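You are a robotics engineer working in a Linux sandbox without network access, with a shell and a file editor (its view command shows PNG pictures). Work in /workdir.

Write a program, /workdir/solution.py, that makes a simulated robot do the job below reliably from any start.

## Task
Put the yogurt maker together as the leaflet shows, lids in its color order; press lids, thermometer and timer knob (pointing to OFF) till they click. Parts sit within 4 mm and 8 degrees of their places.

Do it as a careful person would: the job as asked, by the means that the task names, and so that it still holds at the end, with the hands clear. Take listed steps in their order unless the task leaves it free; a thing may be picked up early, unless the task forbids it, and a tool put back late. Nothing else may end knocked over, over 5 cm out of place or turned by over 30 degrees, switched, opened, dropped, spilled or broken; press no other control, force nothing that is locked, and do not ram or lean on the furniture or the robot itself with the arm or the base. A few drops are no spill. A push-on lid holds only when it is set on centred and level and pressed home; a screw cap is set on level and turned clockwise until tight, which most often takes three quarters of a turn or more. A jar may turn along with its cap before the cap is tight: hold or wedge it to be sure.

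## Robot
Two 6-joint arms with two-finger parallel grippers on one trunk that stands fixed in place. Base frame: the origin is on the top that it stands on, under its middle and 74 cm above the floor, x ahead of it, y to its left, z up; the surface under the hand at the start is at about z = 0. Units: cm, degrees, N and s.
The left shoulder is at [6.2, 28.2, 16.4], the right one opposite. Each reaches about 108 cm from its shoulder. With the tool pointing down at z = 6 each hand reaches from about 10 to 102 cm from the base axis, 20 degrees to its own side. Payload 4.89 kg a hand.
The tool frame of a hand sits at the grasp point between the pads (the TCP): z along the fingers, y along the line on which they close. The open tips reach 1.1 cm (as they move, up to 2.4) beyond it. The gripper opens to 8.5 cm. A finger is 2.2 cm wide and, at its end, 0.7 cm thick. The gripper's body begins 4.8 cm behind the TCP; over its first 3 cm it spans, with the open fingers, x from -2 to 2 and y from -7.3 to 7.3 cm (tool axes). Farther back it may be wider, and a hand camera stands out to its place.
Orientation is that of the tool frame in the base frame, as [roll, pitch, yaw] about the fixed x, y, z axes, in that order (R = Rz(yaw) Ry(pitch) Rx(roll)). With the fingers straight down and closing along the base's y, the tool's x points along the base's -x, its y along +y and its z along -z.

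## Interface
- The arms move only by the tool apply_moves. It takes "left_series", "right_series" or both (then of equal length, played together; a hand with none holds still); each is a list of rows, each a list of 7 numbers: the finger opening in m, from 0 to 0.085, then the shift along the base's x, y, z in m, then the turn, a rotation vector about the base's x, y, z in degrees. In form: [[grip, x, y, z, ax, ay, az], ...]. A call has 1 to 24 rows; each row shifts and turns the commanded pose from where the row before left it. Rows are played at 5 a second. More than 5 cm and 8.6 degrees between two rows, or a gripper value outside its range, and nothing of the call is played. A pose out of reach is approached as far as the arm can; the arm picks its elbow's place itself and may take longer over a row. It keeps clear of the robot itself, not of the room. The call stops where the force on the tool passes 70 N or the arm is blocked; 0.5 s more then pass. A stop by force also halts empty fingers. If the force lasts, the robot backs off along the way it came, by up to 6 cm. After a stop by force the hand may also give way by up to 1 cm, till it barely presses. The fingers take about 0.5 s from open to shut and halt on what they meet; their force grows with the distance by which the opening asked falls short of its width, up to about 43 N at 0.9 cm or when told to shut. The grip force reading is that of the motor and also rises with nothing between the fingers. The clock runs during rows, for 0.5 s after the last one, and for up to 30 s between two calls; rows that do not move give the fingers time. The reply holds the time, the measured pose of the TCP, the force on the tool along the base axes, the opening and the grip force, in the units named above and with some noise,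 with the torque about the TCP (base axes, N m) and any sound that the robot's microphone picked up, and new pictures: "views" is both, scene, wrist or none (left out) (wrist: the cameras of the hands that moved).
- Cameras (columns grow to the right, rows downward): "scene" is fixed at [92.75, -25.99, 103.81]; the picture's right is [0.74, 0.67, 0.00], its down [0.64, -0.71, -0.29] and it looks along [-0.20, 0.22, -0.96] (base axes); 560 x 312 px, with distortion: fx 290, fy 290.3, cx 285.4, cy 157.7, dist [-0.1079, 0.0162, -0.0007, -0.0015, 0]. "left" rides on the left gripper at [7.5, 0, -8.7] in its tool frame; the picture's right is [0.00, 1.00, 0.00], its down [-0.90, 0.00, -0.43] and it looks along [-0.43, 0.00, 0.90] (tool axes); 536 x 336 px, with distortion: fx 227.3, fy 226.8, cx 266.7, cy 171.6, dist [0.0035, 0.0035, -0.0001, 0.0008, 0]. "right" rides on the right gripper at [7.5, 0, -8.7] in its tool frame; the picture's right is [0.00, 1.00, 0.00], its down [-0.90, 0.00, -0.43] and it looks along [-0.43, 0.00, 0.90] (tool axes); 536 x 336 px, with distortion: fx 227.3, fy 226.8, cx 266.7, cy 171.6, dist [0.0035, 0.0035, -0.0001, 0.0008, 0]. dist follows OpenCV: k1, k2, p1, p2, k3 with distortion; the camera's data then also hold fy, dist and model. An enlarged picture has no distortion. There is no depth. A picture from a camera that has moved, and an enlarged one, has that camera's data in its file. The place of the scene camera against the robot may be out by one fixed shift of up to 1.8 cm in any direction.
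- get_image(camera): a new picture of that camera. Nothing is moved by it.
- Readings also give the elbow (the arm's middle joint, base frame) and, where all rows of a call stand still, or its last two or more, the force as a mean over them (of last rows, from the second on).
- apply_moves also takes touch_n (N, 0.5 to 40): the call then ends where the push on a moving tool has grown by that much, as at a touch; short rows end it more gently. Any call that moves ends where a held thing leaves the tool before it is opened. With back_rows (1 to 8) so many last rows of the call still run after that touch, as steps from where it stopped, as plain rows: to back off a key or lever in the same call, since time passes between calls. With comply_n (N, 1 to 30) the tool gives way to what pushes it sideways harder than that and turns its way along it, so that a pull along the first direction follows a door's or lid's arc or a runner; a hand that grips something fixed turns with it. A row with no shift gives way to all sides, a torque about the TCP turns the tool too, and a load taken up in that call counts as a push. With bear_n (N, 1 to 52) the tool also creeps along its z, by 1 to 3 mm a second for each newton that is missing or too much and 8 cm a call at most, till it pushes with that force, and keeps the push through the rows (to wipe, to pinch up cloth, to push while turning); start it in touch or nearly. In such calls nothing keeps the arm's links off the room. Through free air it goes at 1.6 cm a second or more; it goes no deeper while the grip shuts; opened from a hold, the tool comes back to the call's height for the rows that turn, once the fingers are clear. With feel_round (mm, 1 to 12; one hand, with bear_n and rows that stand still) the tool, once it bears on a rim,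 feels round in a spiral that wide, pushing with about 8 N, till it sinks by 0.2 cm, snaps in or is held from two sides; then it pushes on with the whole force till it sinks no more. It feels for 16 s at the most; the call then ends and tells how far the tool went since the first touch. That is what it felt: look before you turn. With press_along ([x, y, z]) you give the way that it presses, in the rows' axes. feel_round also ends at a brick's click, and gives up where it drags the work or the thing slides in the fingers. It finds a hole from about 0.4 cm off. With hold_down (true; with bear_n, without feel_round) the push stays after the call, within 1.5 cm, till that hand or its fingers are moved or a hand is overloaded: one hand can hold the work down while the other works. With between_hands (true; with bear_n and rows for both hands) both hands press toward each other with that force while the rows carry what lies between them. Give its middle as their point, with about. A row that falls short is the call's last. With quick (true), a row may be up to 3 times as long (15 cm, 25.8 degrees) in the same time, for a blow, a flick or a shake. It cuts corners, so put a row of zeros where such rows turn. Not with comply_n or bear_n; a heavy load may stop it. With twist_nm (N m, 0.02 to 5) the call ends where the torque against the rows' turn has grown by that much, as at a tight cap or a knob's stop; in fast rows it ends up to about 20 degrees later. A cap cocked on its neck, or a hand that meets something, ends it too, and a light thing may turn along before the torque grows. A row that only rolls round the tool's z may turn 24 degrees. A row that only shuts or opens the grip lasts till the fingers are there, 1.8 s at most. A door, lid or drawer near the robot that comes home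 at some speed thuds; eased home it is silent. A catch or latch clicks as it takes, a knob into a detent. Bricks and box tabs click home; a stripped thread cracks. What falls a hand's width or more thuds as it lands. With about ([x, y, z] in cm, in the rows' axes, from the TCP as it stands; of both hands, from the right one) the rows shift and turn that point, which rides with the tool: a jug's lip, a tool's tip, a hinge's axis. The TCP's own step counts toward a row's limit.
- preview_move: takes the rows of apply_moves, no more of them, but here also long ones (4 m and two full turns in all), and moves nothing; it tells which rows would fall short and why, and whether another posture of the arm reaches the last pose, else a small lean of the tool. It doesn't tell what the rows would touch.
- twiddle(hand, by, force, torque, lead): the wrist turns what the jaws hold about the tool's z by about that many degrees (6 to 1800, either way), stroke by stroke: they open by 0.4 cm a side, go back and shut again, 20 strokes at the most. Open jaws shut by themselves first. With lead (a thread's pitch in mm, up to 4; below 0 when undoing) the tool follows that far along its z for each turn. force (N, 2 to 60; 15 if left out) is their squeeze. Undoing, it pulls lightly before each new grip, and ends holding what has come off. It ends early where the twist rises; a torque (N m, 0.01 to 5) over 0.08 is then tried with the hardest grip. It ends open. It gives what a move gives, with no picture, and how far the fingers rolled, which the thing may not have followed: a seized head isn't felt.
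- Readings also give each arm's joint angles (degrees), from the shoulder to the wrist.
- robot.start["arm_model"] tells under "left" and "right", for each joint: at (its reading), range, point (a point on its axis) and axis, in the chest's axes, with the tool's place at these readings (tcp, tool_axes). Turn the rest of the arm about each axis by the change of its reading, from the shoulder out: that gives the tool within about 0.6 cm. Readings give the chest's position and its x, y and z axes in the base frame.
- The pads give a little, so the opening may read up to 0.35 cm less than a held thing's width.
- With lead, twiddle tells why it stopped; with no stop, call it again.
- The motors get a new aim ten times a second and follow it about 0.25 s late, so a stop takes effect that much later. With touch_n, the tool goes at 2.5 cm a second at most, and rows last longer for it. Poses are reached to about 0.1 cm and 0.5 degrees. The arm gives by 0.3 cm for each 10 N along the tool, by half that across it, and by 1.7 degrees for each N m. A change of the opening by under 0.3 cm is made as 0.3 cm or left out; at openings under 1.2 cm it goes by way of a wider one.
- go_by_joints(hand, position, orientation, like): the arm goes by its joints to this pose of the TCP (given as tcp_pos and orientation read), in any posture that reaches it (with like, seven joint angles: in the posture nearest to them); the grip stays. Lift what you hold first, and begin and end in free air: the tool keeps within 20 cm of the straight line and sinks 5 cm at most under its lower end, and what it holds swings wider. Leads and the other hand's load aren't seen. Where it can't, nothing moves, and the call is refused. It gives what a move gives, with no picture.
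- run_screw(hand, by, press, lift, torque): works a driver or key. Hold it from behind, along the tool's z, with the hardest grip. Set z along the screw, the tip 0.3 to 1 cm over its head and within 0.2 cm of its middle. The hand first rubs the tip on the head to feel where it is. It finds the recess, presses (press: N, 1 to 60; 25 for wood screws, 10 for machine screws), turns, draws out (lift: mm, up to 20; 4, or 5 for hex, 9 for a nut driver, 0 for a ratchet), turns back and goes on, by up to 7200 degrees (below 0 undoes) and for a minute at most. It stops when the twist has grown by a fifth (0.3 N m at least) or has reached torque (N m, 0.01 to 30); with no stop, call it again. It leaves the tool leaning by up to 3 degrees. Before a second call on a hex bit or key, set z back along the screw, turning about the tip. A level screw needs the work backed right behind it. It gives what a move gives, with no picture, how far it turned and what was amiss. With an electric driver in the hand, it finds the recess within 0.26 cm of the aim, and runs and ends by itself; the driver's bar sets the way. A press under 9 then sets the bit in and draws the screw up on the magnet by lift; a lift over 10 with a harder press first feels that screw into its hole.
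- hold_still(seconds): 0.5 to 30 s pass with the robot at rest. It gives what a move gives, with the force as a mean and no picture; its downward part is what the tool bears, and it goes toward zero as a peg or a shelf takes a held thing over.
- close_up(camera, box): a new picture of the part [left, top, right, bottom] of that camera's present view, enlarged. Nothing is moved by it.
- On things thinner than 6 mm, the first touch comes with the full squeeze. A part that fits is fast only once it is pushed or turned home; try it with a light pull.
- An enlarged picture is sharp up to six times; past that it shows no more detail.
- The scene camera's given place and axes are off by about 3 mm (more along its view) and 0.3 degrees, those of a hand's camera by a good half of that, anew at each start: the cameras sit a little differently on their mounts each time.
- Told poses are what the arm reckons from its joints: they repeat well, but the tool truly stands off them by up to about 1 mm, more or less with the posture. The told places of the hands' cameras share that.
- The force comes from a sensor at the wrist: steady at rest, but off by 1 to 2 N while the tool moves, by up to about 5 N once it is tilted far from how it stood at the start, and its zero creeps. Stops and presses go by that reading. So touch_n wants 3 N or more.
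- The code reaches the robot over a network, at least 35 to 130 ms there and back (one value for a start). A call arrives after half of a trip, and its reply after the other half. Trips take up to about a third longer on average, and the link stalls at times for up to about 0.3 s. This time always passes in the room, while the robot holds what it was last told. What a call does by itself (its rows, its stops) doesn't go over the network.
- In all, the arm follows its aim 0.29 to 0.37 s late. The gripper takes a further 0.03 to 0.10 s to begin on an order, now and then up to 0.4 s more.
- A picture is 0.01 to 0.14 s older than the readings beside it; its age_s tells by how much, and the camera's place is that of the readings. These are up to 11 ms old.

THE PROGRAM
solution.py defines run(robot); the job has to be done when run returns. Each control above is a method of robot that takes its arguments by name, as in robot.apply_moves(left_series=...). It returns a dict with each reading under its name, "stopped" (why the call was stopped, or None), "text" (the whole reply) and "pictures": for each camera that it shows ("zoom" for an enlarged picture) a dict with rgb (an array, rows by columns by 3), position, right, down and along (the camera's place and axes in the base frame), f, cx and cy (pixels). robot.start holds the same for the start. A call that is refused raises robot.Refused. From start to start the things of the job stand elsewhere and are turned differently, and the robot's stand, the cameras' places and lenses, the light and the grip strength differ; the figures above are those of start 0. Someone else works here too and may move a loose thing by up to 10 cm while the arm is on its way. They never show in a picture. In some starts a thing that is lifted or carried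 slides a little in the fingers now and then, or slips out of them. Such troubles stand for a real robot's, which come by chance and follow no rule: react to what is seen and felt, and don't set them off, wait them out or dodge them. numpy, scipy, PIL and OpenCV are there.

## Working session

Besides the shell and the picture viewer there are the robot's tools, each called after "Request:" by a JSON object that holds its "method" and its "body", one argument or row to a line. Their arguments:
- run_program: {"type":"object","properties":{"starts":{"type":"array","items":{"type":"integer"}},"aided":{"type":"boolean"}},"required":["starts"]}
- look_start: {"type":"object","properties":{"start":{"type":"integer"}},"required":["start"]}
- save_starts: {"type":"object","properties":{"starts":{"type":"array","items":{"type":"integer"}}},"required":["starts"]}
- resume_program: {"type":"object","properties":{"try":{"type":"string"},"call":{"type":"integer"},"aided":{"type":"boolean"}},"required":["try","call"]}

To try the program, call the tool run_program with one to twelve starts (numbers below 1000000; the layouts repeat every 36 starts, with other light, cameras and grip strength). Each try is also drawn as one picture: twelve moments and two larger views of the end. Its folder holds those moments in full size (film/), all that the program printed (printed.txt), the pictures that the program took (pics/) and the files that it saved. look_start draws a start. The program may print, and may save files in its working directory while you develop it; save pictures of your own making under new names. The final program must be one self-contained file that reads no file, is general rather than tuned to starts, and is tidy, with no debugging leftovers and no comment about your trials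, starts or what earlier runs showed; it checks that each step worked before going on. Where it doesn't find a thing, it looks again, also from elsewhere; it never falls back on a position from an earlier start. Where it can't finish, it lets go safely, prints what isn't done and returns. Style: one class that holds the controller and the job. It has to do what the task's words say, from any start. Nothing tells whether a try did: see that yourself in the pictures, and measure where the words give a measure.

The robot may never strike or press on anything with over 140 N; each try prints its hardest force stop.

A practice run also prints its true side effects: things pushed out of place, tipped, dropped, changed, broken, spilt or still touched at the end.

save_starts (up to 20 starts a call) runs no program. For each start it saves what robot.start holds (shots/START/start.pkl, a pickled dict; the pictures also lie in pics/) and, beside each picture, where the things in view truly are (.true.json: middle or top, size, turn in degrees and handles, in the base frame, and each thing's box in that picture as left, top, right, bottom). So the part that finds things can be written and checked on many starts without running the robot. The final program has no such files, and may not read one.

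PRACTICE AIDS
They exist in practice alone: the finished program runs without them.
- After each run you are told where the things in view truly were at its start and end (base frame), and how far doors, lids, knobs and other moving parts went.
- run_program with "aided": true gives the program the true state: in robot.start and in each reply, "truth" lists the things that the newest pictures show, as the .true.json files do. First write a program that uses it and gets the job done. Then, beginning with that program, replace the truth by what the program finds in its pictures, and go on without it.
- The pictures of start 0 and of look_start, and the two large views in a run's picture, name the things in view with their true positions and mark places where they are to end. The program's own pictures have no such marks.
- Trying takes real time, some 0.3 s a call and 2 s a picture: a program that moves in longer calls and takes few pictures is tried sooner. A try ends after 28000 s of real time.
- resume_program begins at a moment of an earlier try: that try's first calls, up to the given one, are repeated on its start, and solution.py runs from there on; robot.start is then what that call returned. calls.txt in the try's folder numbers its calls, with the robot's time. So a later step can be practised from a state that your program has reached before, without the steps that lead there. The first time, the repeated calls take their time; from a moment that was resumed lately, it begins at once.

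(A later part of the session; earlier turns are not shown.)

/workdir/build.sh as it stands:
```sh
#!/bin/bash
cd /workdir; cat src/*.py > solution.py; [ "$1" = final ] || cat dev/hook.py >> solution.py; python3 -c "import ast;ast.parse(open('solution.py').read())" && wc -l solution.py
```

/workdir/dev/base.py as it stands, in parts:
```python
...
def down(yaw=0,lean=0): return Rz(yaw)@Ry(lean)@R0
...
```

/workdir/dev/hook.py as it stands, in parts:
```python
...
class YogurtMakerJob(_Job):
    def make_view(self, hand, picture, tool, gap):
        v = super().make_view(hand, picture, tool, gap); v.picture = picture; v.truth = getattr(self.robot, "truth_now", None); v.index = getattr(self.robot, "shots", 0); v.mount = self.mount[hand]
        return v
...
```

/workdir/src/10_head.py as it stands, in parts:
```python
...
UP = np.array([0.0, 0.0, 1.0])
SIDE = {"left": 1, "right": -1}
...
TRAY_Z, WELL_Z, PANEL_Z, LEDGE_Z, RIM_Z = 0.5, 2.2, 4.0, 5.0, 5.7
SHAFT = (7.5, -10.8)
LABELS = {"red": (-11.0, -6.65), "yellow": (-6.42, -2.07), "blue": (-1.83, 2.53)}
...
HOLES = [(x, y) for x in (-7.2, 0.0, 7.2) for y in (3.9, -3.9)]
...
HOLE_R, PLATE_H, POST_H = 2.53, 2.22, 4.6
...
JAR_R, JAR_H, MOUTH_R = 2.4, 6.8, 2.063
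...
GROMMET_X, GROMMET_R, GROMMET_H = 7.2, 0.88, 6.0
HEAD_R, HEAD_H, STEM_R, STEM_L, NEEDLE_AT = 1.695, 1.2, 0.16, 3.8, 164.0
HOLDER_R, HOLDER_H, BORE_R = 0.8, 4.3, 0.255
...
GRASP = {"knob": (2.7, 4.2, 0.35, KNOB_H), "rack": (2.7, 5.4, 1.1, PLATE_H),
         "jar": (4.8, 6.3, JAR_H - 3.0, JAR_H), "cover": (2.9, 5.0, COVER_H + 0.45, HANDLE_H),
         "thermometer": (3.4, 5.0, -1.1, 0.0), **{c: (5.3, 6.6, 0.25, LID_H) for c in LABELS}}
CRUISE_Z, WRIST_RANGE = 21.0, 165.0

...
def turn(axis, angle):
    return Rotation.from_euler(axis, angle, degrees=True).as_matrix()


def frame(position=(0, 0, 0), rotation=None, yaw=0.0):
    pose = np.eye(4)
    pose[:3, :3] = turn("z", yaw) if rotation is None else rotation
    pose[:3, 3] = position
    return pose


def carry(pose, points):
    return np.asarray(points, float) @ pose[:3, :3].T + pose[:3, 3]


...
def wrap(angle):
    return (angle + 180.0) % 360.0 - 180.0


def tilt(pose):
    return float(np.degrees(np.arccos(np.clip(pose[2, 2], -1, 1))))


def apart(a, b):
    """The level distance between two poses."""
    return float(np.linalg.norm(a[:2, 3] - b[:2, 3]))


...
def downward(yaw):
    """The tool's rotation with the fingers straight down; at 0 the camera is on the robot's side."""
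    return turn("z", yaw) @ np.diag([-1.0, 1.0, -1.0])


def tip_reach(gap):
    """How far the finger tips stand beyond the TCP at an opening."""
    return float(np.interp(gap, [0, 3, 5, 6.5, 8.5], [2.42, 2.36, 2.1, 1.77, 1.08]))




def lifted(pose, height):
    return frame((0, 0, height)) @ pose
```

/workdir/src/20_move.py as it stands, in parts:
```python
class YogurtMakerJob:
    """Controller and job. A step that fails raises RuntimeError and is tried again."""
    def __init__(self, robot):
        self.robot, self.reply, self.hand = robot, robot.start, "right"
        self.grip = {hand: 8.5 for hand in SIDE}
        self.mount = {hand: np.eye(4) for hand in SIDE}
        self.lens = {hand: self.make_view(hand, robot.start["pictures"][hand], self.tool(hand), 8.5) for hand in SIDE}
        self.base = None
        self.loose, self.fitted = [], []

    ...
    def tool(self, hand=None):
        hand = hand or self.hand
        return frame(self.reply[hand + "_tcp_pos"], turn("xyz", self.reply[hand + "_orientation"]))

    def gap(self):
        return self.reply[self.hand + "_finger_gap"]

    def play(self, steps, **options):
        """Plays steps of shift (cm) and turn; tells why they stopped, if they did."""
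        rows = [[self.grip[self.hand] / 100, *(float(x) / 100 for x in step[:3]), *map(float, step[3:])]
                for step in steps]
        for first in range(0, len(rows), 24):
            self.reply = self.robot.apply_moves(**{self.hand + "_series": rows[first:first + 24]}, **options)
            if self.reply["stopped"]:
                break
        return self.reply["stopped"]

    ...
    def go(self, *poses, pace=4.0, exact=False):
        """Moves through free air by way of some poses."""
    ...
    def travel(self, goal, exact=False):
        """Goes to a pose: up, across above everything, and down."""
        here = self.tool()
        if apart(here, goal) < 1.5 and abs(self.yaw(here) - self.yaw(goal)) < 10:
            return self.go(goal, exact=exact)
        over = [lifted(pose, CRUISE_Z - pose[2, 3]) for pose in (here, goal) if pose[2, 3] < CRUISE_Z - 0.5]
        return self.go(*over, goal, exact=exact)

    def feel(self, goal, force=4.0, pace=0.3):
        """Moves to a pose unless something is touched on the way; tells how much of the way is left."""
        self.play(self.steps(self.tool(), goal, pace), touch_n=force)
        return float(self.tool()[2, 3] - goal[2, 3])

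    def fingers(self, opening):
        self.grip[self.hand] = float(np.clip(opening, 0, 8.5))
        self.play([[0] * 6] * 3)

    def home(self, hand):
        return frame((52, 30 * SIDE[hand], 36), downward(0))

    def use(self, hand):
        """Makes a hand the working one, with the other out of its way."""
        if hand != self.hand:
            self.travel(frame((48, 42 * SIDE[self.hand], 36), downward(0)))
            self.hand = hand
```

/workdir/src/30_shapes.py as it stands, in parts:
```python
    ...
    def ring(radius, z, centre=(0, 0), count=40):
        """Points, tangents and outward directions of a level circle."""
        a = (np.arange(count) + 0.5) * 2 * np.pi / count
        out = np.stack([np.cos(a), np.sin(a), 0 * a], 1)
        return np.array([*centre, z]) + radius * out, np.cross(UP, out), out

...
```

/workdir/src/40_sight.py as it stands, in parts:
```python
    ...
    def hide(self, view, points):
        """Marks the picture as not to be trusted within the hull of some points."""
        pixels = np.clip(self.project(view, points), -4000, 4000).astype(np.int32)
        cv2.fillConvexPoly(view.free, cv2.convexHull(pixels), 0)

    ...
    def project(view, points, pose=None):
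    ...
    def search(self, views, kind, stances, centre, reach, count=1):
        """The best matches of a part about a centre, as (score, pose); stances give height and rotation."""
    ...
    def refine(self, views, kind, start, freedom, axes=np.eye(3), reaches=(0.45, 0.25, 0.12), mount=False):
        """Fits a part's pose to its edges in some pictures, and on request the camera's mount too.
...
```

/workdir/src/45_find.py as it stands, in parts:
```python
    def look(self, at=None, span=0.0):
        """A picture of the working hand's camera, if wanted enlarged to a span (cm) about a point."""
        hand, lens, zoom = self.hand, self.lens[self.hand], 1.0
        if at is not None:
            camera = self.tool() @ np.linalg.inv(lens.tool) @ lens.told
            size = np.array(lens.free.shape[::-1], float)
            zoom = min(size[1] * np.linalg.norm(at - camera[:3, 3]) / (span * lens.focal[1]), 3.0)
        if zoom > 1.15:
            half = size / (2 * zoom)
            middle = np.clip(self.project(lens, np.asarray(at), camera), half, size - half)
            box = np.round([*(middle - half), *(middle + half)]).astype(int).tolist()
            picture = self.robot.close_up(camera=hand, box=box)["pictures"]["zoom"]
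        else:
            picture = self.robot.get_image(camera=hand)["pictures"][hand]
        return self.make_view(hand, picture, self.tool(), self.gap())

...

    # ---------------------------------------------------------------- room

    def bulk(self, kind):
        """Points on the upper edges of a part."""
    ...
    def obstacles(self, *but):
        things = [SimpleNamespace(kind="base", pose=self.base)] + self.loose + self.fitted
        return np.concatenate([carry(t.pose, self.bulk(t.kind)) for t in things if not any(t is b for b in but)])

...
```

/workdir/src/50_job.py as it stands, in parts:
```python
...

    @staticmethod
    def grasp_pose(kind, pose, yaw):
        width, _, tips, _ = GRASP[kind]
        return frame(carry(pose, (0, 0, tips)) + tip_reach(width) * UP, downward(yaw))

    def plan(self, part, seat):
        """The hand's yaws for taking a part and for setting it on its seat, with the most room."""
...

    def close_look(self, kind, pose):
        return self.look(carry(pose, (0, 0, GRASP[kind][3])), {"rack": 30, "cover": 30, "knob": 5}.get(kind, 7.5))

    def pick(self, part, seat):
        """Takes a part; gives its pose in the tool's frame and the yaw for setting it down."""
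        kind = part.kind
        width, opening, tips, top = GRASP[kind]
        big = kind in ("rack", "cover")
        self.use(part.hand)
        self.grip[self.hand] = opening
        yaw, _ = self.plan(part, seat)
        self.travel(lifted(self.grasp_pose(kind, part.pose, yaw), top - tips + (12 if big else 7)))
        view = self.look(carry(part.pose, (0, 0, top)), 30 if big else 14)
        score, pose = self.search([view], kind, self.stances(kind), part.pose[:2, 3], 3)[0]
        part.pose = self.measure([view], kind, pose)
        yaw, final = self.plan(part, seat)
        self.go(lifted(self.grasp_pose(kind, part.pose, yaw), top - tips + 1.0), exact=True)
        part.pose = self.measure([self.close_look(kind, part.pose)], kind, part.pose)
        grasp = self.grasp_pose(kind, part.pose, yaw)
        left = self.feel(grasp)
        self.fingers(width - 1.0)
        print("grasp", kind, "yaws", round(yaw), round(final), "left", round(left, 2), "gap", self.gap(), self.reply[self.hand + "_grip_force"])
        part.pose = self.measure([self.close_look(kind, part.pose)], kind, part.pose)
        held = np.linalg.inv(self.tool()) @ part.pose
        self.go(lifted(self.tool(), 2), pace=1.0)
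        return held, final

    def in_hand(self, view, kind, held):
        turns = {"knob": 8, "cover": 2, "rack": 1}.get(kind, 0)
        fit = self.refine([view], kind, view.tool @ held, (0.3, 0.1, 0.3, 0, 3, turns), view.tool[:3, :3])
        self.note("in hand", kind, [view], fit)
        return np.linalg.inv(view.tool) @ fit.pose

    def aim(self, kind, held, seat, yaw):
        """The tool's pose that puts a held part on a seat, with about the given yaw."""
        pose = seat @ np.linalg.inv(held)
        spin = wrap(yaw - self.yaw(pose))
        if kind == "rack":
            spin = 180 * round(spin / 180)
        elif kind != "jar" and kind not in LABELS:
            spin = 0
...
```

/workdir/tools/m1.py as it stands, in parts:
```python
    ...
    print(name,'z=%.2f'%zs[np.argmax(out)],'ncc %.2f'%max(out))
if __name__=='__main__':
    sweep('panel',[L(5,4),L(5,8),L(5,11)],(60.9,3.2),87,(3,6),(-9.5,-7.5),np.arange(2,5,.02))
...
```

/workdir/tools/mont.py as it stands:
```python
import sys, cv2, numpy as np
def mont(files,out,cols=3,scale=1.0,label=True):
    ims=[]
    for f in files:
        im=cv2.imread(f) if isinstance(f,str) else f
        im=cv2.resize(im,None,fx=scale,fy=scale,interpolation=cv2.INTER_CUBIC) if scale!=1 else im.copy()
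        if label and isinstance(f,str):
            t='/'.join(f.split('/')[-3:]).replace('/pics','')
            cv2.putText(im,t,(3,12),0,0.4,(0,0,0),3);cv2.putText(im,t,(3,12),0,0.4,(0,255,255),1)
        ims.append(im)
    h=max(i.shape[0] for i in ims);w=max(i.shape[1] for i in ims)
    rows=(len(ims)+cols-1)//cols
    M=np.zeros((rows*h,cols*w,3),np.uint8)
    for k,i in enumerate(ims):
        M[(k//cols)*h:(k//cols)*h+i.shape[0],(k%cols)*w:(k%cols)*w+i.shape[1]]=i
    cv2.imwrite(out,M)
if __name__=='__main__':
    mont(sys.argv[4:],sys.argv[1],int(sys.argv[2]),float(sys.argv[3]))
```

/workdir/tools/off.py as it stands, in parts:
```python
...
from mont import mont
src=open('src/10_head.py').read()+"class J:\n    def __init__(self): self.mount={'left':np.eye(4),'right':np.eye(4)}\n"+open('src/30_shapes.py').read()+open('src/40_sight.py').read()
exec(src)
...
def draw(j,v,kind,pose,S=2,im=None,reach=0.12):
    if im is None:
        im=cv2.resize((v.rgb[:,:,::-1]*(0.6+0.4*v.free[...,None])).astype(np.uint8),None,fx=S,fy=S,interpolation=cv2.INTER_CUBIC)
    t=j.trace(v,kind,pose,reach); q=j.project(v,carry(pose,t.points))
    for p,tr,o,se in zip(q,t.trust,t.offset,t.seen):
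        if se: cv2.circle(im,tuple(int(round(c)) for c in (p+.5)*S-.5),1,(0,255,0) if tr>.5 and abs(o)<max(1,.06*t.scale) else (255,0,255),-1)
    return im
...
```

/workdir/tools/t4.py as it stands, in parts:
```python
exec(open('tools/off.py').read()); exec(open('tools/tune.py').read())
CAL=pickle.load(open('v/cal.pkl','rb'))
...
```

```bash
cd /workdir
python3 - <<'E'
p='src/45_find.py'; s=open(p).read()
a=s.index('    @staticmethod\n    def stances'); b=s.index('    # ---------------------------------------------------------------- room')
s=s[:a]+'''    def close_look(self, kind, pose):
        return self.look(carry(pose, (0, 0, GRASP[kind][3])), {"rack": 30, "cover": 30, "knob": 5}.get(kind, 7.5))

    @staticmethod
    def stances(kind, z=TRAY_Z):
        """The ways in which a part may rest on a surface."""
        if kind == "thermometer":
            rests = ((90, HEAD_R), (68, 2.05), (160, 0.6))
            return [frame((0, 0, z + HOLDER_H + HEAD_H - 0.1)), frame((0, 0, z), turn("y", 180))] + [
                frame((0, 0, z + height), turn("z", yaw) @ turn("y", lean))
                for lean, height in rests for yaw in np.arange(0, 360, 8 if lean < 100 else 20)]
        span, step = {"base": (360, 3), "rack": (180, 3), "cover": (360, 2.5), "knob": (360, 12)}.get(kind, (1, 1))
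        return [frame((0, 0, z), yaw=yaw) for yaw in np.arange(0, span, step)]

    def measure(self, views, kind, guess, reach=0.45):
        """The pose of a part that rests near a guess, or None if it isn't there."""
        freedom = (1, 1, 0, 0, 0, {"base": 3, "rack": 3, "cover": 3, "knob": 10}.get(kind, 0))
        if kind == "thermometer" and tilt(guess) > 10:
            freedom = (1, 1, 0.3, 8, 8, 8)
        fit = self.refine(views, kind, guess, freedom, reaches=(reach, 0.3, 0.2, 0.12))
        self.note("measure", kind, views, fit)
        return fit.pose if fit.match > 0.5 and fit.seen > 0.1 else None

    def note(self, *what):
        pass

    def find_base(self):
        views = []
        for self.hand in ("left", "right"):
            self.go(self.home(self.hand))
            views.append(self.look())
        score, self.base.pose = self.search(views, "base", self.stances("base", 0.0), (57, 0), 22)[0]
        for hand, far in zip(("left", "right"), views):
            self.use(hand)
            near = []
            for yaw in (0, 110, -110):
                self.travel(frame((*self.base.pose[:2, 3], CRUISE_Z), downward(yaw)))
                near.append(self.look())
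            fit = self.refine(near + [far], "base", self.base.pose, (1, 1, 0, 0, 0, 3),
                              reaches=(0.8, 0.8, 0.5, 0.5, 0.3, 0.15, 0.1), mount=True)
            self.note("calibrate", "base", near, fit)
            self.base.pose, self.mount[hand] = fit.pose, fit.mount

    def survey(self, hand):
        """Lists the parts that lie loose on a hand's side of the base."""
        self.use(hand)
        centre = self.base.pose[:2, 3] + (4, 30 * SIDE[hand])
        views = []
        for shift, yaw in (((-2, -4), 0), ((3, 0), 60)):
            self.travel(frame((centre[0] + shift[0], centre[1] + shift[1] * SIDE[hand], 29), downward(yaw * SIDE[hand])))
            views.append(self.look())
        self.loose = [part for part in self.loose if part.hand != hand]
        for kind, count in STOCK[hand].items():
            count -= sum(part.kind == kind for part in self.fitted)
            for score, pose in self.search(views, kind, self.stances(kind), centre, 22, count):
                self.note("survey %.2f" % score, kind, views, SimpleNamespace(pose=pose, match=0, seen=0))
                if score > LEAST_SCORE.get(kind, 0.5):
                    self.loose.append(SimpleNamespace(kind=kind, pose=pose, hand=hand))
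                    if kind in LABELS or kind == "cover":
                        for view in views:
                            self.hide_part(view, kind, pose)

    def hide_part(self, view, kind, pose):
        top = self.bulk(kind)
        self.hide(view, carry(pose, np.concatenate([top, top * (1.03, 1.03, kind == "rack")])))

'''+s[b:]
s=s.replace('things = [SimpleNamespace(kind="base", pose=self.base)] + self.loose + self.fitted','things = [self.base] + self.loose + self.fitted')
s=s.replace('''            picture = self.robot.close_up(camera=hand, box=box)["pictures"]["zoom"]''','''            picture = self.robot.close_up(camera=hand, box=box)["pictures"]["zoom"]''')
open(p,'w').write(s)
p='src/20_move.py'; s=open(p).read()
s=s.replace('self.base = None','self.base = SimpleNamespace(kind="base", pose=None)').replace("self.loose, self.fitted = [], []","self.loose, self.fitted, self.snapped = [], [], False")
s=s.replace('''            if self.reply["stopped"]:
                break
        return''','''            self.snapped |= any(line.startswith("heard") and ("snap" in line or "click" in line)
                                for line in self.reply["text"].splitlines())
            if self.reply["stopped"]:
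                break
        return''')
open(p,'w').write(s)
p='src/10_head.py'; s=open(p).read()
s=s.replace('CRUISE_Z, WRIST','''STOCK = {"right": {"knob": 1, "rack": 1, "jar": 6},
         "left": {"cover": 1, **{colour: 2 for colour in LABELS}, "thermometer": 1, "holder": 1}}
LEAST_SCORE = {"knob": 0.6, "thermometer": 0.2}
CRUISE_Z, WRIST''')
open(p,'w').write(s)
p='src/50_job.py'; s=open(p).read()
a=s.index('    def close_look')
s=s[:a]+'''    def sight(self, part, yaw):
        """Measures a loose part from above it, wherever it has got to within the picture."""
        kind = part.kind
        _, _, tips, top = GRASP[kind]
        big = kind in ("rack", "cover")
        self.travel(lifted(self.grasp_pose(kind, part.pose, yaw), top - tips + (12 if big else 7)))
        view = self.look(carry(part.pose, (0, 0, top)), 30 if big else 14)
        stances = [frame((0, 0, part.pose[2, 3]))] if kind == "thermometer" else self.stances(kind, part.pose[2, 3])
        score, pose = self.search([view], kind, stances, part.pose[:2, 3], 2)[0]
        part.pose = self.need(self.measure([view], kind, pose), f"the {kind} is not where it was")

    @staticmethod
    def need(value, trouble):
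        if value is None or value is False:
            raise RuntimeError(trouble)
        return value

    def pick(self, part, seat):
        """Takes a part; gives its pose in the tool's frame and the yaw for setting it down."""
        kind = part.kind
        width, opening, tips, top = GRASP[kind]
        self.grip[self.hand] = opening
        self.sight(part, self.plan(part, seat)[0])
        yaw, final = self.plan(part, seat)
        self.go(lifted(self.grasp_pose(kind, part.pose, yaw), top - tips + 1.0), exact=True)
        part.pose = self.need(self.measure([self.close_look(kind, part.pose)], kind, part.pose), f"the {kind} has moved")
        left = self.feel(self.grasp_pose(kind, part.pose, yaw))
        self.need(left < 0.25, f"the fingers met something at the {kind}")
        self.fingers(width - 1.0)
        print("grasp", kind, "yaws", round(yaw), round(final), "left", round(left, 2), "gap", self.gap(), self.reply[self.hand + "_grip_force"])
        self.need(abs(self.gap() - width) < 0.4, f"the {kind} is not between the pads")
        part.pose = self.need(self.measure([self.close_look(kind, part.pose)], kind, part.pose), f"the {kind} is held askew")
        held = np.linalg.inv(self.tool()) @ part.pose
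        self.go(lifted(self.tool(), 2), pace=1.0)
        return held, final

    def in_hand(self, kind, held):
        """The pose of the held part in the tool's frame now, since it may have slid."""
        self.need(abs(self.gap() - GRASP[kind][0]) < 0.5, f"the {kind} slipped out")
        view = self.close_look(kind, self.tool() @ held)
        spin, axes = {"knob": 8, "cover": 2, "rack": 1}.get(kind, 0), view.tool[:3, :3]
        fit = self.refine([view], kind, view.tool @ held, (0.3, 0.1, 0, 0, 0, spin), axes)
        self.note("in hand", kind, [view], fit)
        if fit.match < 0.7 or apart(fit.pose, view.tool @ held) > 0.1:
            fits = [self.refine([view], kind, view.tool @ frame((0, 0, slide)) @ held, (0.3, 0.1, 0.5, 1, 5, spin), axes)
                    for slide in (0, 0.4, 0.8, 1.2)]
            fit = max(fits, key=lambda f: f.match)
            self.note("SLID", kind, [view], fit)
        return np.linalg.inv(view.tool) @ fit.pose

    def aim(self, kind, held, seat, yaw):
        """The tool's pose that puts a held part on a seat, with about the given yaw."""
        pose = seat @ np.linalg.inv(held)
        spin = wrap(yaw - self.yaw(pose))
        if kind == "rack":
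            spin = 180 * round(spin / 180)
        elif kind != "jar" and kind not in LABELS:
            spin = 0
        return seat @ frame(yaw=spin) @ np.linalg.inv(held)

    def push(self, most):
        """Pushes down ever harder, till something snaps or the force (N) is reached, and eases off."""
        rest = self.reply[self.hand + "_wrist_force"][2]
        start = self.tool()
        for count in range(14):
            if self.snapped or self.reply[self.hand + "_wrist_force"][2] - rest > most:
                break
            stopped = self.play([[0, 0, -0.1, 0, 0, 0]] * 2)
            if stopped:
                break
        print("push", count, round(self.tool()[2, 3] - start[2, 3], 2), self.reply[self.hand + "_wrist_force"], self.snapped)
        self.play([[0, 0, 0.05 * count, 0, 0, 0]] * 4)

    def press(self, pose, top):
        """Presses on a part's top with the shut finger tips."""
        self.go(lifted(self.tool(), 2.5))
        self.fingers(0)
        pad = frame(carry(pose, (0, 0, top)) + tip_reach(0) * UP, self.tool()[:3, :3])
        self.go(lifted(pad, 1.0), exact=True)
        print("tips touch", round(self.feel(lifted(pad, -0.6), pace=0.2) - 0.6, 2))
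        self.push(50)

    def find_seat(self, kind, held, host, place):
        """Measures the part that the held one goes onto; gives the seat."""
        seat = host.pose @ place
        view = self.look() if host.kind in ("base", "rack", "cover") else self.close_look(host.kind, host.pose)
        free, pose = view.free.copy(), view.tool @ held
        if kind != "cover":
            self.hide_part(view, kind, pose)
        if kind == "rack":
            windows = np.zeros_like(free)
            for hole in HOLES:
                rim = self.project(view, carry(pose, self.ring(HOLE_R - 0.3, PLATE_H - 0.15, hole)[0]))
                cv2.fillConvexPoly(windows, rim.astype(np.int32), 1)
            view.free |= free & windows
        host.pose = self.need(self.measure([view], host.kind, host.pose), f"the {host.kind} is not where it was")
        seat = host.pose @ place
        if kind == "knob":
            seat = self.need(self.measure([self.look(seat[:3, 3], 6)], "shaft", seat, 0.3), "the shaft is not in sight")
            print("shaft in base", carry(np.linalg.inv(host.pose), seat[:3, 3]))
        return seat

    def put(self, part, held, yaw, host, place, entry):
        kind = part.kind
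        snaps = kind in LABELS or kind in ("knob", "thermometer")
        goal = self.aim(kind, held, host.pose @ place, yaw)
        self.travel(lifted(goal, entry + 4) @ frame((-3.5, 0, 0)))
        new = self.in_hand(kind, held)
        print("held", held[:3, 3], "->", new[:3, 3], Rotation.from_matrix(new[:3, :3] @ held[:3, :3].T).as_rotvec(degrees=True), "gap", self.gap())
        held = new
        seat = self.find_seat(kind, held, host, place)
        goal = self.aim(kind, held, seat, yaw)
        self.go(lifted(goal, entry + 4), lifted(goal, entry + 0.7), exact=True)
        self.snapped = False
        left = self.feel(lifted(goal, -0.6)) - 0.6
        print("put", kind, "left", round(left, 2), self.reply[self.hand + "_wrist_force"], self.reply[self.hand + "_ft_torque"])
        if left > 0.5:
            self.play([[0] * 6] * 3, bear_n=10, feel_round=3)
            print("felt", self.tool()[:3, 3] - goal[:3, 3])
        if snaps:
            self.push(12)
        part.pose = self.tool() @ held
        self.fingers(GRASP[kind][1] - 0.5)
        if snaps and not self.snapped:
            self.press(part.pose, GRASP[kind][3])
        self.go(lifted(self.tool(), 8))
        pose = self.measure([self.close_look(kind, seat)], kind, seat)
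        part.pose = seat if pose is None else pose
        print("placed", kind, carry(np.linalg.inv(seat), part.pose[:3, 3]), "snapped", self.snapped)
        self.loose = [p for p in self.loose if p is not part]
        self.fitted.append(part)

    def fit(self, kind, host, place, entry):
        hand = "right" if kind in STOCK["right"] else "left"
        self.use(hand)
        for _ in range(4):
            try:
                if not any(p.kind == kind for p in self.loose):
                    self.survey(hand)
                part = self.need(min((p for p in self.loose if p.kind == kind), default=None,
                                     key=lambda p: apart(p.pose, self.base.pose)), f"no {kind} is in sight")
                held, yaw = self.pick(part, host.pose @ place)
                self.put(part, held, yaw, host, place, entry)
                return part
            except RuntimeError as trouble:
                print("TROUBLE", trouble)
                self.fingers(GRASP[kind][1])
                self.go(lifted(self.tool(), 5))
                self.survey(hand)
        raise RuntimeError("gave up on " + kind)

    def run(self):
        self.find_base()
        base = self.base
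        self.fit("knob", base, frame((*SHAFT, PANEL_Z), yaw=180), 0.9)
        rack = self.fit("rack", base, frame((0, 0, WELL_Z)), LEDGE_Z - WELL_Z + 0.7)
        jars = [self.fit("jar", rack, frame((*hole, 0)), 3.5) for hole in HOLES]
        for jar, colour in zip(jars, ["red", "red", "yellow", "yellow", "blue", "blue"]):
            self.fit(colour, jar, frame((0, 0, JAR_H - 1.0)), 1.0)
        cover = self.fit("cover", base, frame((0, 0, LEDGE_Z)), 4.5)
        self.fit("thermometer", cover, frame((GROMMET_X, 0, GROMMET_H + HEAD_H)), STEM_L)


def run(robot):
    YogurtMakerJob(robot).run()
'''
open(p,'w').write(s)
E
./build.sh
```

```text
890 solution.py
```

Request:
{"method": "run_program", "body": {
  "starts": [3,4],
  "aided": true
}}

```text
start 3: the program crashed; ended at 743 s after 471 calls; force stops 0; side effects: none; picture: runs/011_start3/film.png
truly, at the start (base frame, cm): yogurt maker base middle [49.6, -7.0, 2.9], turned 90.0 degrees; jar rack middle [39.6, -34.7, 2.8], turned 93.0 degrees; yogurt jar middle [60.3, -41.5, 3.9], turned 93.0 degrees; yogurt jar middle [52.5, -41.9, 3.9], turned 93.0 degrees; yogurt jar middle [60.0, -33.7, 3.9], turned 93.0 degrees; yogurt jar middle [52.1, -34.0, 3.9], turned 93.0 degrees; yogurt jar middle [59.6, -25.8, 3.9], turned 93.0 degrees; yogurt jar middle [51.7, -26.1, 3.9], turned 93.0 degrees; clear cover middle [39.0, 21.9, 4.4], turned 91.0 degrees; red jar lid middle [51.9, 21.0, 1.1], turned 91.0 degrees; red jar lid middle [59.6, 29.1, 1.1], turned 91.0 degrees; yellow jar lid middle [59.8, 13.1, 1.1], turned 91.0 degrees; yellow jar lid middle [51.8, 29.0, 1.1], turned 91.0 degrees; blue jar lid middle [59.7, 21.1, 1.1], turned 91.0 degrees; blue jar lid middle [52.0, 13.0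, 1.1], turned 91.0 degrees; dial thermometer middle [56.9, 35.9, 3.4], turned 91.0 degrees
truly, at the end (base frame, cm): yogurt maker base middle [49.6, -7.0, 2.9], turned 90.0 degrees; jar rack middle [47.5, -6.9, 4.5], turned 90.0 degrees; yogurt jar middle [51.4, 0.3, 5.6], turned 138.0 degrees; yogurt jar middle [43.5, 0.5, 5.6], turned 49.0 degrees; yogurt jar middle [51.4, -7.0, 5.6], turned 134.0 degrees; yogurt jar middle [43.7, -7.1, 5.6], turned 108.0 degrees; yogurt jar middle [51.5, -14.2, 5.6], turned 94.0 degrees; yogurt jar middle [43.7, -14.0, 5.6], turned 174.0 degrees; clear cover middle [47.5, -7.0, 8.9], turned 90.0 degrees; red jar lid middle [43.7, -14.0, 8.7], turned 91.0 degrees; red jar lid middle [51.5, -14.2, 8.7], turned 126.0 degrees; yellow jar lid middle [43.7, -7.1, 8.7], turned 129.0 degrees; yellow jar lid middle [51.4, -7.0, 8.7], turned 91.0 degrees; blue jar lid middle [51.4, 0.3, 8.7], turned 91.0 degrees; blue jar lid middle [43.5, 0.5, 8.7], turned 91.0 degrees; dial thermometer middle [56.9, 35.9, 3.4], turned 91.0 degrees
een 1.00 err [ 0.05  0.11 -0.05] yaw 0.8 truetilt 0
placed cover [ 0.02 -0.16  0.  ] snapped False
  #104 t=665.7 measure thermometer at [56.83 35.96  5.9 ] yaw 0.0 tilt 0.0 match 0.49 seen 1.00 err [-0.07  0.06  0.  ] yaw -91.0 truetilt 0
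TROUBLE the thermometer is not where it was
  #106 t=674.3 survey 0.78 thermometer at [56.89 36.09  5.9 ] yaw 0.0 tilt 0.0 match 0.00 seen 0.00 err [-0.01  0.19  0.  ] yaw -91.0 truetilt 0
  #106 t=674.3 survey 0.46 holder at [54.89 36.46  0.5 ] yaw 0.0 tilt 0.0 match 0.00 seen 0.00 
  #107 t=687.1 measure thermometer at [56.83 35.95  5.9 ] yaw 0.0 tilt 0.0 match 0.50 seen 1.00 err [-0.07  0.05  0.  ] yaw -91.0 truetilt 0
TROUBLE the thermometer is not where it was
  #109 t=695.6 survey 0.78 thermometer at [56.89 36.09  5.9 ] yaw 0.0 tilt 0.0 match 0.00 seen 0.00 err [-0.01  0.19  0.  ] yaw -91.0 truetilt 0
  #109 t=695.6 survey 0.49 holder at [55.89 34.21  0.5 ] yaw 0.0 tilt 0.0 match 0.00 seen 0.00 
  #110 t=708.2 measure thermometer at [56.84 35.96  5.9 ] yaw 0.0 tilt 0.0 match 0.50 seen 1.00 err [-0.06  0.06  0.  ] yaw -91.0 truetilt 0
TROUBLE the thermometer is not where it was
  #112 t=716.8 survey 0.78 thermometer at [56.89 36.09  5.9 ] yaw 0.0 tilt 0.0 match 0.00 seen 0.00 err [-0.01  0.19  0.  ] yaw -91.0 truetilt 0
  #112 t=716.8 survey 0.51 holder at [55.89 34.21  0.5 ] yaw 0.0 tilt 0.0 match 0.00 seen 0.00 
  #113 t=732.8 measure thermometer at [56.83 35.92  5.9 ] yaw 0.0 tilt 0.0 match 0.37 seen 1.00 err [-0.07  0.02  0.  ] yaw -91.0 truetilt 0
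TROUBLE the thermometer is not where it was
  #115 t=743.0 survey 0.78 thermometer at [56.89 36.09  5.9 ] yaw 0.0 tilt 0.0 match 0.00 seen 0.00 err [-0.01  0.19  0.  ] yaw -91.0 truetilt 0
  #115 t=743.0 survey 0.45 holder at [55.89 34.09  0.5 ] yaw 0.0 tilt 0.0 match 0.00 seen 0.00 
Traceback (most recent call last):
  File "solution.py", line 888, in run
    YogurtMakerJob(Spy(robot)).run()
    ~~~~~~~~~~~~~~~~~~~~~~~~~~~~~~^^
  File "solution.py", line 847, in run
    self.fit("thermometer", cover, frame((GROMMET_X, 0, GROMMET_H + HEAD_H)), STEM_L)
    ~~~~~~~~^^^^^^^^^^^^^^^^^^^^^^^^^^^^^^^^^^^^^^^^^^^^^^^^^^^^^^^^^^^^^^^^^^^^^^^^^
  File "solution.py", line 836, in fit
    raise RuntimeError("gave up on " + kind)
RuntimeError: gave up on thermometer

start 4: the program ran to its end; ended at 707 s after 479 calls; force stops 0; side effects: none; picture: runs/011_start4/film.png
truly, at the start (base frame, cm): yogurt maker base middle [50.7, -11.2, 2.9], turned 81.0 degrees; jar rack middle [44.3, -38.5, 2.8], turned 90.0 degrees; yogurt jar middle [64.7, -46.3, 3.9], turned 90.0 degrees; yogurt jar middle [56.8, -46.3, 3.9], turned 90.0 degrees; yogurt jar middle [64.7, -38.4, 3.9], turned 90.0 degrees; yogurt jar middle [56.1, -39.5, 3.9], turned 105.0 degrees; yogurt jar middle [64.7, -30.5, 3.9], turned 90.0 degrees; yogurt jar middle [57.1, -29.4, 3.9], turned 21.0 degrees; clear cover middle [44.3, 17.0, 4.4], turned 90.0 degrees; red jar lid middle [57.2, 16.0, 1.1], turned 90.0 degrees; red jar lid middle [65.0, 24.0, 1.1], turned 90.0 degrees; yellow jar lid middle [65.0, 8.0, 1.1], turned 90.0 degrees; yellow jar lid middle [57.2, 24.0, 1.1], turned 90.0 degrees; blue jar lid middle [65.0, 16.0, 1.1], turned 90.0 degrees; blue jar lid middle [57.2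, 8.0, 1.1], turned 90.0 degrees; dial thermometer middle [62.3, 30.8, 3.4], turned 90.0 degrees
truly, at the end (base frame, cm): yogurt maker base middle [50.7, -11.2, 2.9], turned 81.0 degrees; jar rack middle [48.8, -10.9, 4.5], turned 81.0 degrees; yogurt jar middle [53.6, -4.5, 5.6], turned 136.0 degrees; yogurt jar middle [46.1, -3.1, 5.6], turned 40.0 degrees; yogurt jar middle [52.6, -11.3, 5.6], turned 74.0 degrees; yogurt jar middle [45.0, -10.3, 5.6], turned 144.0 degrees; yogurt jar middle [51.5, -18.6, 5.6], turned 82.0 degrees; yogurt jar middle [43.9, -17.3, 5.6], turned 52.0 degrees; clear cover middle [48.6, -11.1, 8.9], turned 81.0 degrees; red jar lid middle [43.9, -17.3, 8.7], turned 90.0 degrees; red jar lid middle [51.5, -18.6, 8.7], turned 125.0 degrees; yellow jar lid middle [45.0, -10.3, 8.7], turned 127.0 degrees; yellow jar lid middle [52.6, -11.3, 8.7], turned 87.0 degrees; blue jar lid middle [53.6, -4.5, 8.7], turned 90.0 degrees; blue jar lid middle [46.1, -3.1, 8.7], turned 91.0 degrees; dial thermometer middle [51.1, -8.3, 11.5], turned -158.0 degrees
easure cover at [44.31 17.    0.5 ] yaw 90.1 tilt 0.0 match 0.88 seen 1.00 err [ 0.01 -0.   -0.05] yaw 0.1 truetilt 0
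  #103 t=624.6 measure cover at [44.32 17.04  0.5 ] yaw 90.1 tilt 0.0 match 0.88 seen 1.00 err [ 0.02  0.04 -0.05] yaw 0.1 truetilt 0
grasp cover yaws -90 -99 left -0.0 gap 3.01 44.0
  #104 t=628.9 measure cover at [44.25 17.05  0.5 ] yaw 90.1 tilt 0.0 match 1.00 seen 0.59 err [-0.05  0.05 -0.05] yaw 0.1 truetilt 0
  #105 t=634.0 in hand cover at [ 48.16 -14.39  13.47] yaw 81.2 tilt 0.4 match 0.93 seen 0.57 err [0.04 0.1  0.02] yaw 0.2 truetilt 0
held [ 0.07 -0.01  8.33] -> [ 0.04 -0.    8.33] [ 0.   -0.   -0.18] gap 3.01
  #106 t=634.0 measure base at [ 48.57 -10.89   0.  ] yaw 81.1 tilt 0.0 match 0.65 seen 0.67 err [-0.   -0.03 -0.05] yaw 0.1 truetilt 0
put cover left 0.02 [0.5, -0.8, -1.9] [0.15, 0.0, 0.0]
  #107 t=643.8 measure cover at [ 48.7  -10.92   5.  ] yaw 81.9 tilt 0.0 match 0.69 seen 1.00 err [ 0.1   0.08 -0.05] yaw 0.9 truetilt 0
placed cover [-0.01 -0.13  0.  ] snapped False
  #108 t=648.2 measure thermometer at [62.31 30.78  5.9 ] yaw 0.0 tilt 0.0 match 0.53 seen 1.00 err [ 0.01 -0.02  0.  ] yaw -90.0 truetilt 0
  #109 t=649.7 measure thermometer at [62.28 30.79  5.9 ] yaw 0.0 tilt 0.0 match 0.58 seen 1.00 err [-0.02 -0.01  0.  ] yaw -90.0 truetilt 0
grasp thermometer yaws 0 82 left 0.04 gap 3.41 36.7
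  #110 t=653.8 measure thermometer at [62.31 30.78  5.9 ] yaw 0.0 tilt 0.0 match 0.54 seen 0.40 err [ 0.01 -0.02  0.  ] yaw -90.0 truetilt 0
  #111 t=659.5 in hand thermometer at [50.16 -0.38 19.99] yaw 81.7 tilt 0.0 match 0.63 seen 0.42 err [ 0.06  0.02 -0.01] yaw -90.3 truetilt 0
  #111 t=659.5 SLID thermometer at [50.13 -0.65 19.7 ] yaw 81.6 tilt 27.5 match 1.00 seen 0.35 err [ 0.19  0.89 -0.01] yaw -90.4 truetilt 0
held [ 0.01 -0.03  1.26] -> [ 0.33 -0.05  1.55] [ -0.07 -27.54   0.  ] gap 3.41
  #112 t=659.5 measure cover at [ 48.62 -10.98   5.  ] yaw 80.7 tilt 0.0 match 0.86 seen 0.79 err [ 0.02  0.02 -0.05] yaw -0.3 truetilt 0
put thermometer left 2.63 [0.4, -0.7, 1.7] [0.01, 0.03, -0.01]
  STOP 673.1 stopped in row 3 (left hand): it sank and bears again, or is held from two sides; the commanded pose is now the measured one
felt [-0.06 -0.99  0.96]
push 3 -0.01 [-3.9, 0.8, 15.0] False
tips touch 1.12
push 13 -2.77 [0.0, -0.7, 0.6] False
  #113 t=707.2 measure thermometer at [49.78 -3.87 12.2 ] yaw 80.7 tilt 0.0 match 0.00 seen 0.00 err [-1.32  4.43 -1.8 ] yaw -121.3 truetilt 68
placed thermometer [0. 0. 0.] snapped False
```

```bash
cd /workdir && cp solution.py v/sol_011.py; grep -E "^(grasp|put|push|tips|felt|placed|held|TROUBLE|shaft|  HEARD|  STOP)|SLID" runs/011_start3/printed.txt | cut -c1-150 | head -100
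```

```text
grasp knob yaws 88 15 left -0.02 gap 2.67 46.8
held [0.   0.1  2.71] -> [0.02 0.06 2.71] [ 0.    0.   -0.07] gap 2.67
shaft in base [  7.41 -10.79   4.  ]
put knob left -0.01 [-0.1, -0.2, 1.2] [0.05, -0.07, 0.02]
push 4 -0.02 [-2.4, -1.5, 17.2] False
tips touch 0.1
  HEARD 101.9 ['heard: snap']
push 6 -0.13 [-5.6, -4.3, 24.6] True
placed knob [ 0.01 -0.04  0.  ] snapped True
grasp rack yaws -87 -90 left -0.11 gap 2.67 43.2
held [-0.01 -0.08  3.38] -> [-0.04 -0.1   3.38] [0.   0.   0.03] gap 2.67
put rack left 0.06 [0.1, 0.4, 0.3] [-0.16, 0.03, 0.02]
placed rack [ 0.07 -0.01  0.  ] snapped False
grasp jar yaws -40 40 left 0.15 gap 4.67 42.0
  #27 t=158.2 SLID jar at [ 46.07 -11.9    9.88] yaw 80.0 tilt 1.0 match 0.69 seen 0.27 err [-0.1  -0.05  0.08] yaw -93.0 truetilt 0
held [0.11 0.04 6.11] -> [0.15 0.05 5.95] [ 0.39  0.88 -0.  ] gap 4.67
put jar left 0.12 [0.2, -0.6, 0.9] [0.15, -0.03, 0.02]
placed jar [ 0.21 -0.06  0.  ] snapped False
grasp jar yaws -40 -40 left 0.06 gap 4.67 41.2
held [-0.04 -0.03  6.  ] -> [-0.01 -0.04  6.  ] [-0.  0. -0.] gap 4.67
put jar left 0.0 [-0.3, -0.2, 1.0] [0.05, -0.12, 0.02]
placed jar [ 0.05 -0.12  0.  ] snapped False
grasp jar yaws -40 -25 left 0.03 gap 4.67 41.0
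held [-0.01 -0.03  5.98] -> [0.03 0.05 5.98] [-0. -0. -0.] gap 4.67
put jar left -0.0 [0.2, 0.1, 0.7] [-0.02, -0.01, 0.01]
placed jar [-0.09 -0.11  0.  ] snapped False
grasp jar yaws -40 0 left -0.01 gap 4.67 40.6
  #45 t=249.6 SLID jar at [54.91 -6.88  9.51] yaw 40.2 tilt 0.3 match 1.00 seen 0.28 err [-0.01  0.02  0.11] yaw -93.8 truetilt 1
held [0.04 0.01 5.93] -> [-0.04  0.04  6.14] [ 0.21 -0.35  0.  ] gap 4.64
put jar left 0.08 [0.2, -0.3, 1.2] [0.02, -0.02, 0.03]
placed jar [ 0.07 -0.03  0.  ] snapped False
grasp jar yaws 0 -45 left -0.02 gap 4.81 46.4
  #51 t=281.4 SLID jar at [45.98 -2.24  9.65] yaw -44.6 tilt 0.9 match 1.00 seen 0.28 err [ 0.03 -0.03 -0.05] yaw -92.6 truetilt 0
held [0.04 0.12 5.94] -> [-0.01  0.06  6.  ] [-0.38 -0.34  0.  ] gap 4.81
put jar left -0.0 [0.1, 0.0, 0.6] [0.05, -0.12, 0.01]
placed jar [0.02 0.04 0.  ] snapped False
grasp jar yaws 0 45 left 0.14 gap 4.81 46.3
  #57 t=311.7 SLID jar at [53.74  3.14  9.14] yaw 44.6 tilt 2.8 match 0.91 seen 0.30 err [ 0.05  0.17 -0.57] yaw -92.4 truetilt 0
held [-0.    0.07  6.09] -> [-0.1   0.1   6.63] [0.26 2.73 0.  ] gap 4.81
put jar left -0.43 [-0.1, 0.3, 0.7] [-0.05, 0.0, 0.01]
placed jar [ 0.04 -0.02  0.  ] snapped False
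grasp red yaws 0 0 left -0.0 gap 5.28 43.3
  #65 t=359.0 SLID red at [ 47.06 -13.94  12.11] yaw -0.0 tilt 4.3 match 0.88 seen 0.43 err [-0.09  0.06 -0.87] yaw -91.0 truetilt 0
held [0.12 0.17 2.3 ] -> [0.06 0.06 3.17] [-0.44 -4.24  0.  ] gap 5.28
put red left -0.51 [0.3, 0.1, -0.1] [-0.05, 0.07, 0.02]
push 4 -0.17 [-0.9, 0.3, 14.4] False
tips touch 0.83
  HEARD 390.4 ['heard: snap']
push 7 -0.2 [-2.0, 2.4, 23.8] True
placed red [0.01 0.02 0.  ] snapped True
grasp red yaws -35 0 left 0.03 gap 5.28 42.9
  #71 t=413.2 SLID red at [ 54.94 -14.2   12.28] yaw 35.1 tilt 4.7 match 0.89 seen 0.45 err [-0.01  0.08 -0.9 ] yaw -90.9 truetilt 0
held [0.03 0.19 2.34] -> [-0.03  0.07  3.17] [-0.87 -4.6  -0.  ] gap 5.28
put red left -0.52 [-0.5, 0.1, 0.7] [-0.05, -0.02, 0.02]
push 4 -0.16 [-2.4, 0.3, 14.3] False
tips touch 0.87
  HEARD 443.9 ['heard: snap']
push 6 -0.21 [-2.0, 2.5, 20.9] True
placed red [-0.11 -0.09  0.  ] snapped True
grasp yellow yaws -35 0 left 0.07 gap 5.28 42.6
  #77 t=464.6 SLID yellow at [47.25 -7.   12.41] yaw 35.5 tilt 0.3 match 0.96 seen 0.40 err [ 0.05  0.1  -1.17] yaw -93.5 truetilt 0
held [0.03 0.01 2.47] -> [-0.12  0.05  3.05] [ 0.14 -0.1   0.  ] gap 5.28
put yellow left -0.55 [-0.1, 0.3, 0.5] [-0.07, -0.01, 0.0]
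push 5 -0.45 [-1.2, 0.5, 13.4] False
tips touch 0.78
  HEARD 496.7 ['heard: snap']
push 6 -0.15 [-3.1, 2.1, 23.3] True
placed yellow [-0.06 -0.1   0.  ] snapped True
grasp yellow yaws 0 0 left 0.01 gap 5.28 43.0
  #83 t=517.8 SLID yellow at [54.94 -6.85 12.09] yaw -0.1 tilt 3.2 match 0.84 seen 0.42 err [ 0.    0.05 -0.89] yaw -91.1 truetilt 0
held [-0.04  0.15  2.29] -> [-0.16  0.06  3.21] [-0.37 -3.21 -0.  ] gap 5.28
put yellow left -0.57 [-0.2, 0.0, 0.0] [-0.02, -0.07, 0.0]
  HEARD 527.0 ['heard: snap']
push 4 -0.26 [-2.6, 1.9, 13.1] True
placed yellow [-0.1  -0.06  0.  ] snapped True
grasp blue yaws 0 0 left 0.02 gap 5.28 44.6
  #89 t=548.9 SLID blue at [47.03  0.3  12.21] yaw 0.0 tilt 4.1 match 0.89 seen 0.45 err [-0.01  0.   -0.87] yaw -91.0 truetilt 0
held [0.05 0.14 2.48] -> [-0.05  0.03  3.33] [-0.06 -4.33  0.  ] gap 5.28
put blue left -0.48 [-0.3, 0.2, 2.9] [0.0, -0.07, 0.03]
push 4 -0.17 [-2.1, -0.1, 16.8] False
tips touch 0.83
  HEARD 578.3 ['heard: snap']
push 5 -0.21 [-3.2, -0.4, 19.3] True
placed blue [ 0.07 -0.05  0.  ] snapped True
grasp blue yaws 0 0 left 0.01 gap 5.28 43.4
  #95 t=598.8 SLID blue at [54.93  0.38 11.94] yaw -0.5 tilt 2.4 match 0.89 seen 0.45 err [ 0.   -0.02 -1.04] yaw -90.5 truetilt 0
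held [0.08 0.04 2.27] -> [-0.05  0.02  3.35] [-0.05 -2.24  0.  ] gap 5.28
put blue left -0.68 [0.7, 0.0, 0.7] [0.01, 0.09, 0.03]
push 4 -0.18 [-2.1, 0.0, 14.1] False
tips touch 0.87
  HEARD 627.9 ['heard: snap']
push 5 -0.17 [-3.7, 0.8, 19.2] True
placed blue [ 0.06 -0.1   0.  ] snapped True
grasp cover yaws -89 -90 left -0.01 gap 2.99 48.9
held [ 0.02 -0.05  8.35] -> [ 0.01 -0.07  8.35] [-0.    0.    0.26] gap 2.99
put cover left 0.01 [0.5, -0.4, -2.3] [0.07, 0.07, 0.02]
placed cover [ 0.02 -0.16  0.  ] snapped False
TROUBLE the thermometer is not where it was
TROUBLE the thermometer is not where it was
TROUBLE the thermometer is not where it was
```

```bash
cd /workdir && cat > tools/lg.py <<'E'
exec(open('tools/off.py').read())
def load(run): return pickle.load(open(f'runs/{run}/log.pkl','rb'))
def vw(j,d):
    v=j.make_view(d['hand'],d['picture'],d['tool'],d['gap']); v.pose=d['pose']; v.free=np.unpackbits(d['free'])[:v.free.size].reshape(v.free.shape); return v
def sheet(run,sel,out='v/a.png',cols=3,scale=0.6,S=2):
    j=J(); ims=[]
    for e in load(run) if isinstance(run,str) else sum((load(r) for r in run),[]):
        if sel(e):
            v=vw(j,e['views'][-1]); im=draw(j,v,e['kind'],e['pose'],S=S); cv2.putText(im,f"#{e['index']} {e['what']} {e['kind']} {e['match']:.2f}",(5,28),0,0.9,(0,255,255),2); ims.append(im)
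    mont(ims,out,cols,scale); print(len(ims))
if __name__=='__main__' and len(sys.argv)>2:
    idx=[int(a) for a in sys.argv[2:]]; sheet(sys.argv[1],lambda e:e['index'] in idx)
E
python3 tools/lg.py 011_start4 106 107 108 109 110 111 112
```

```text
8
```

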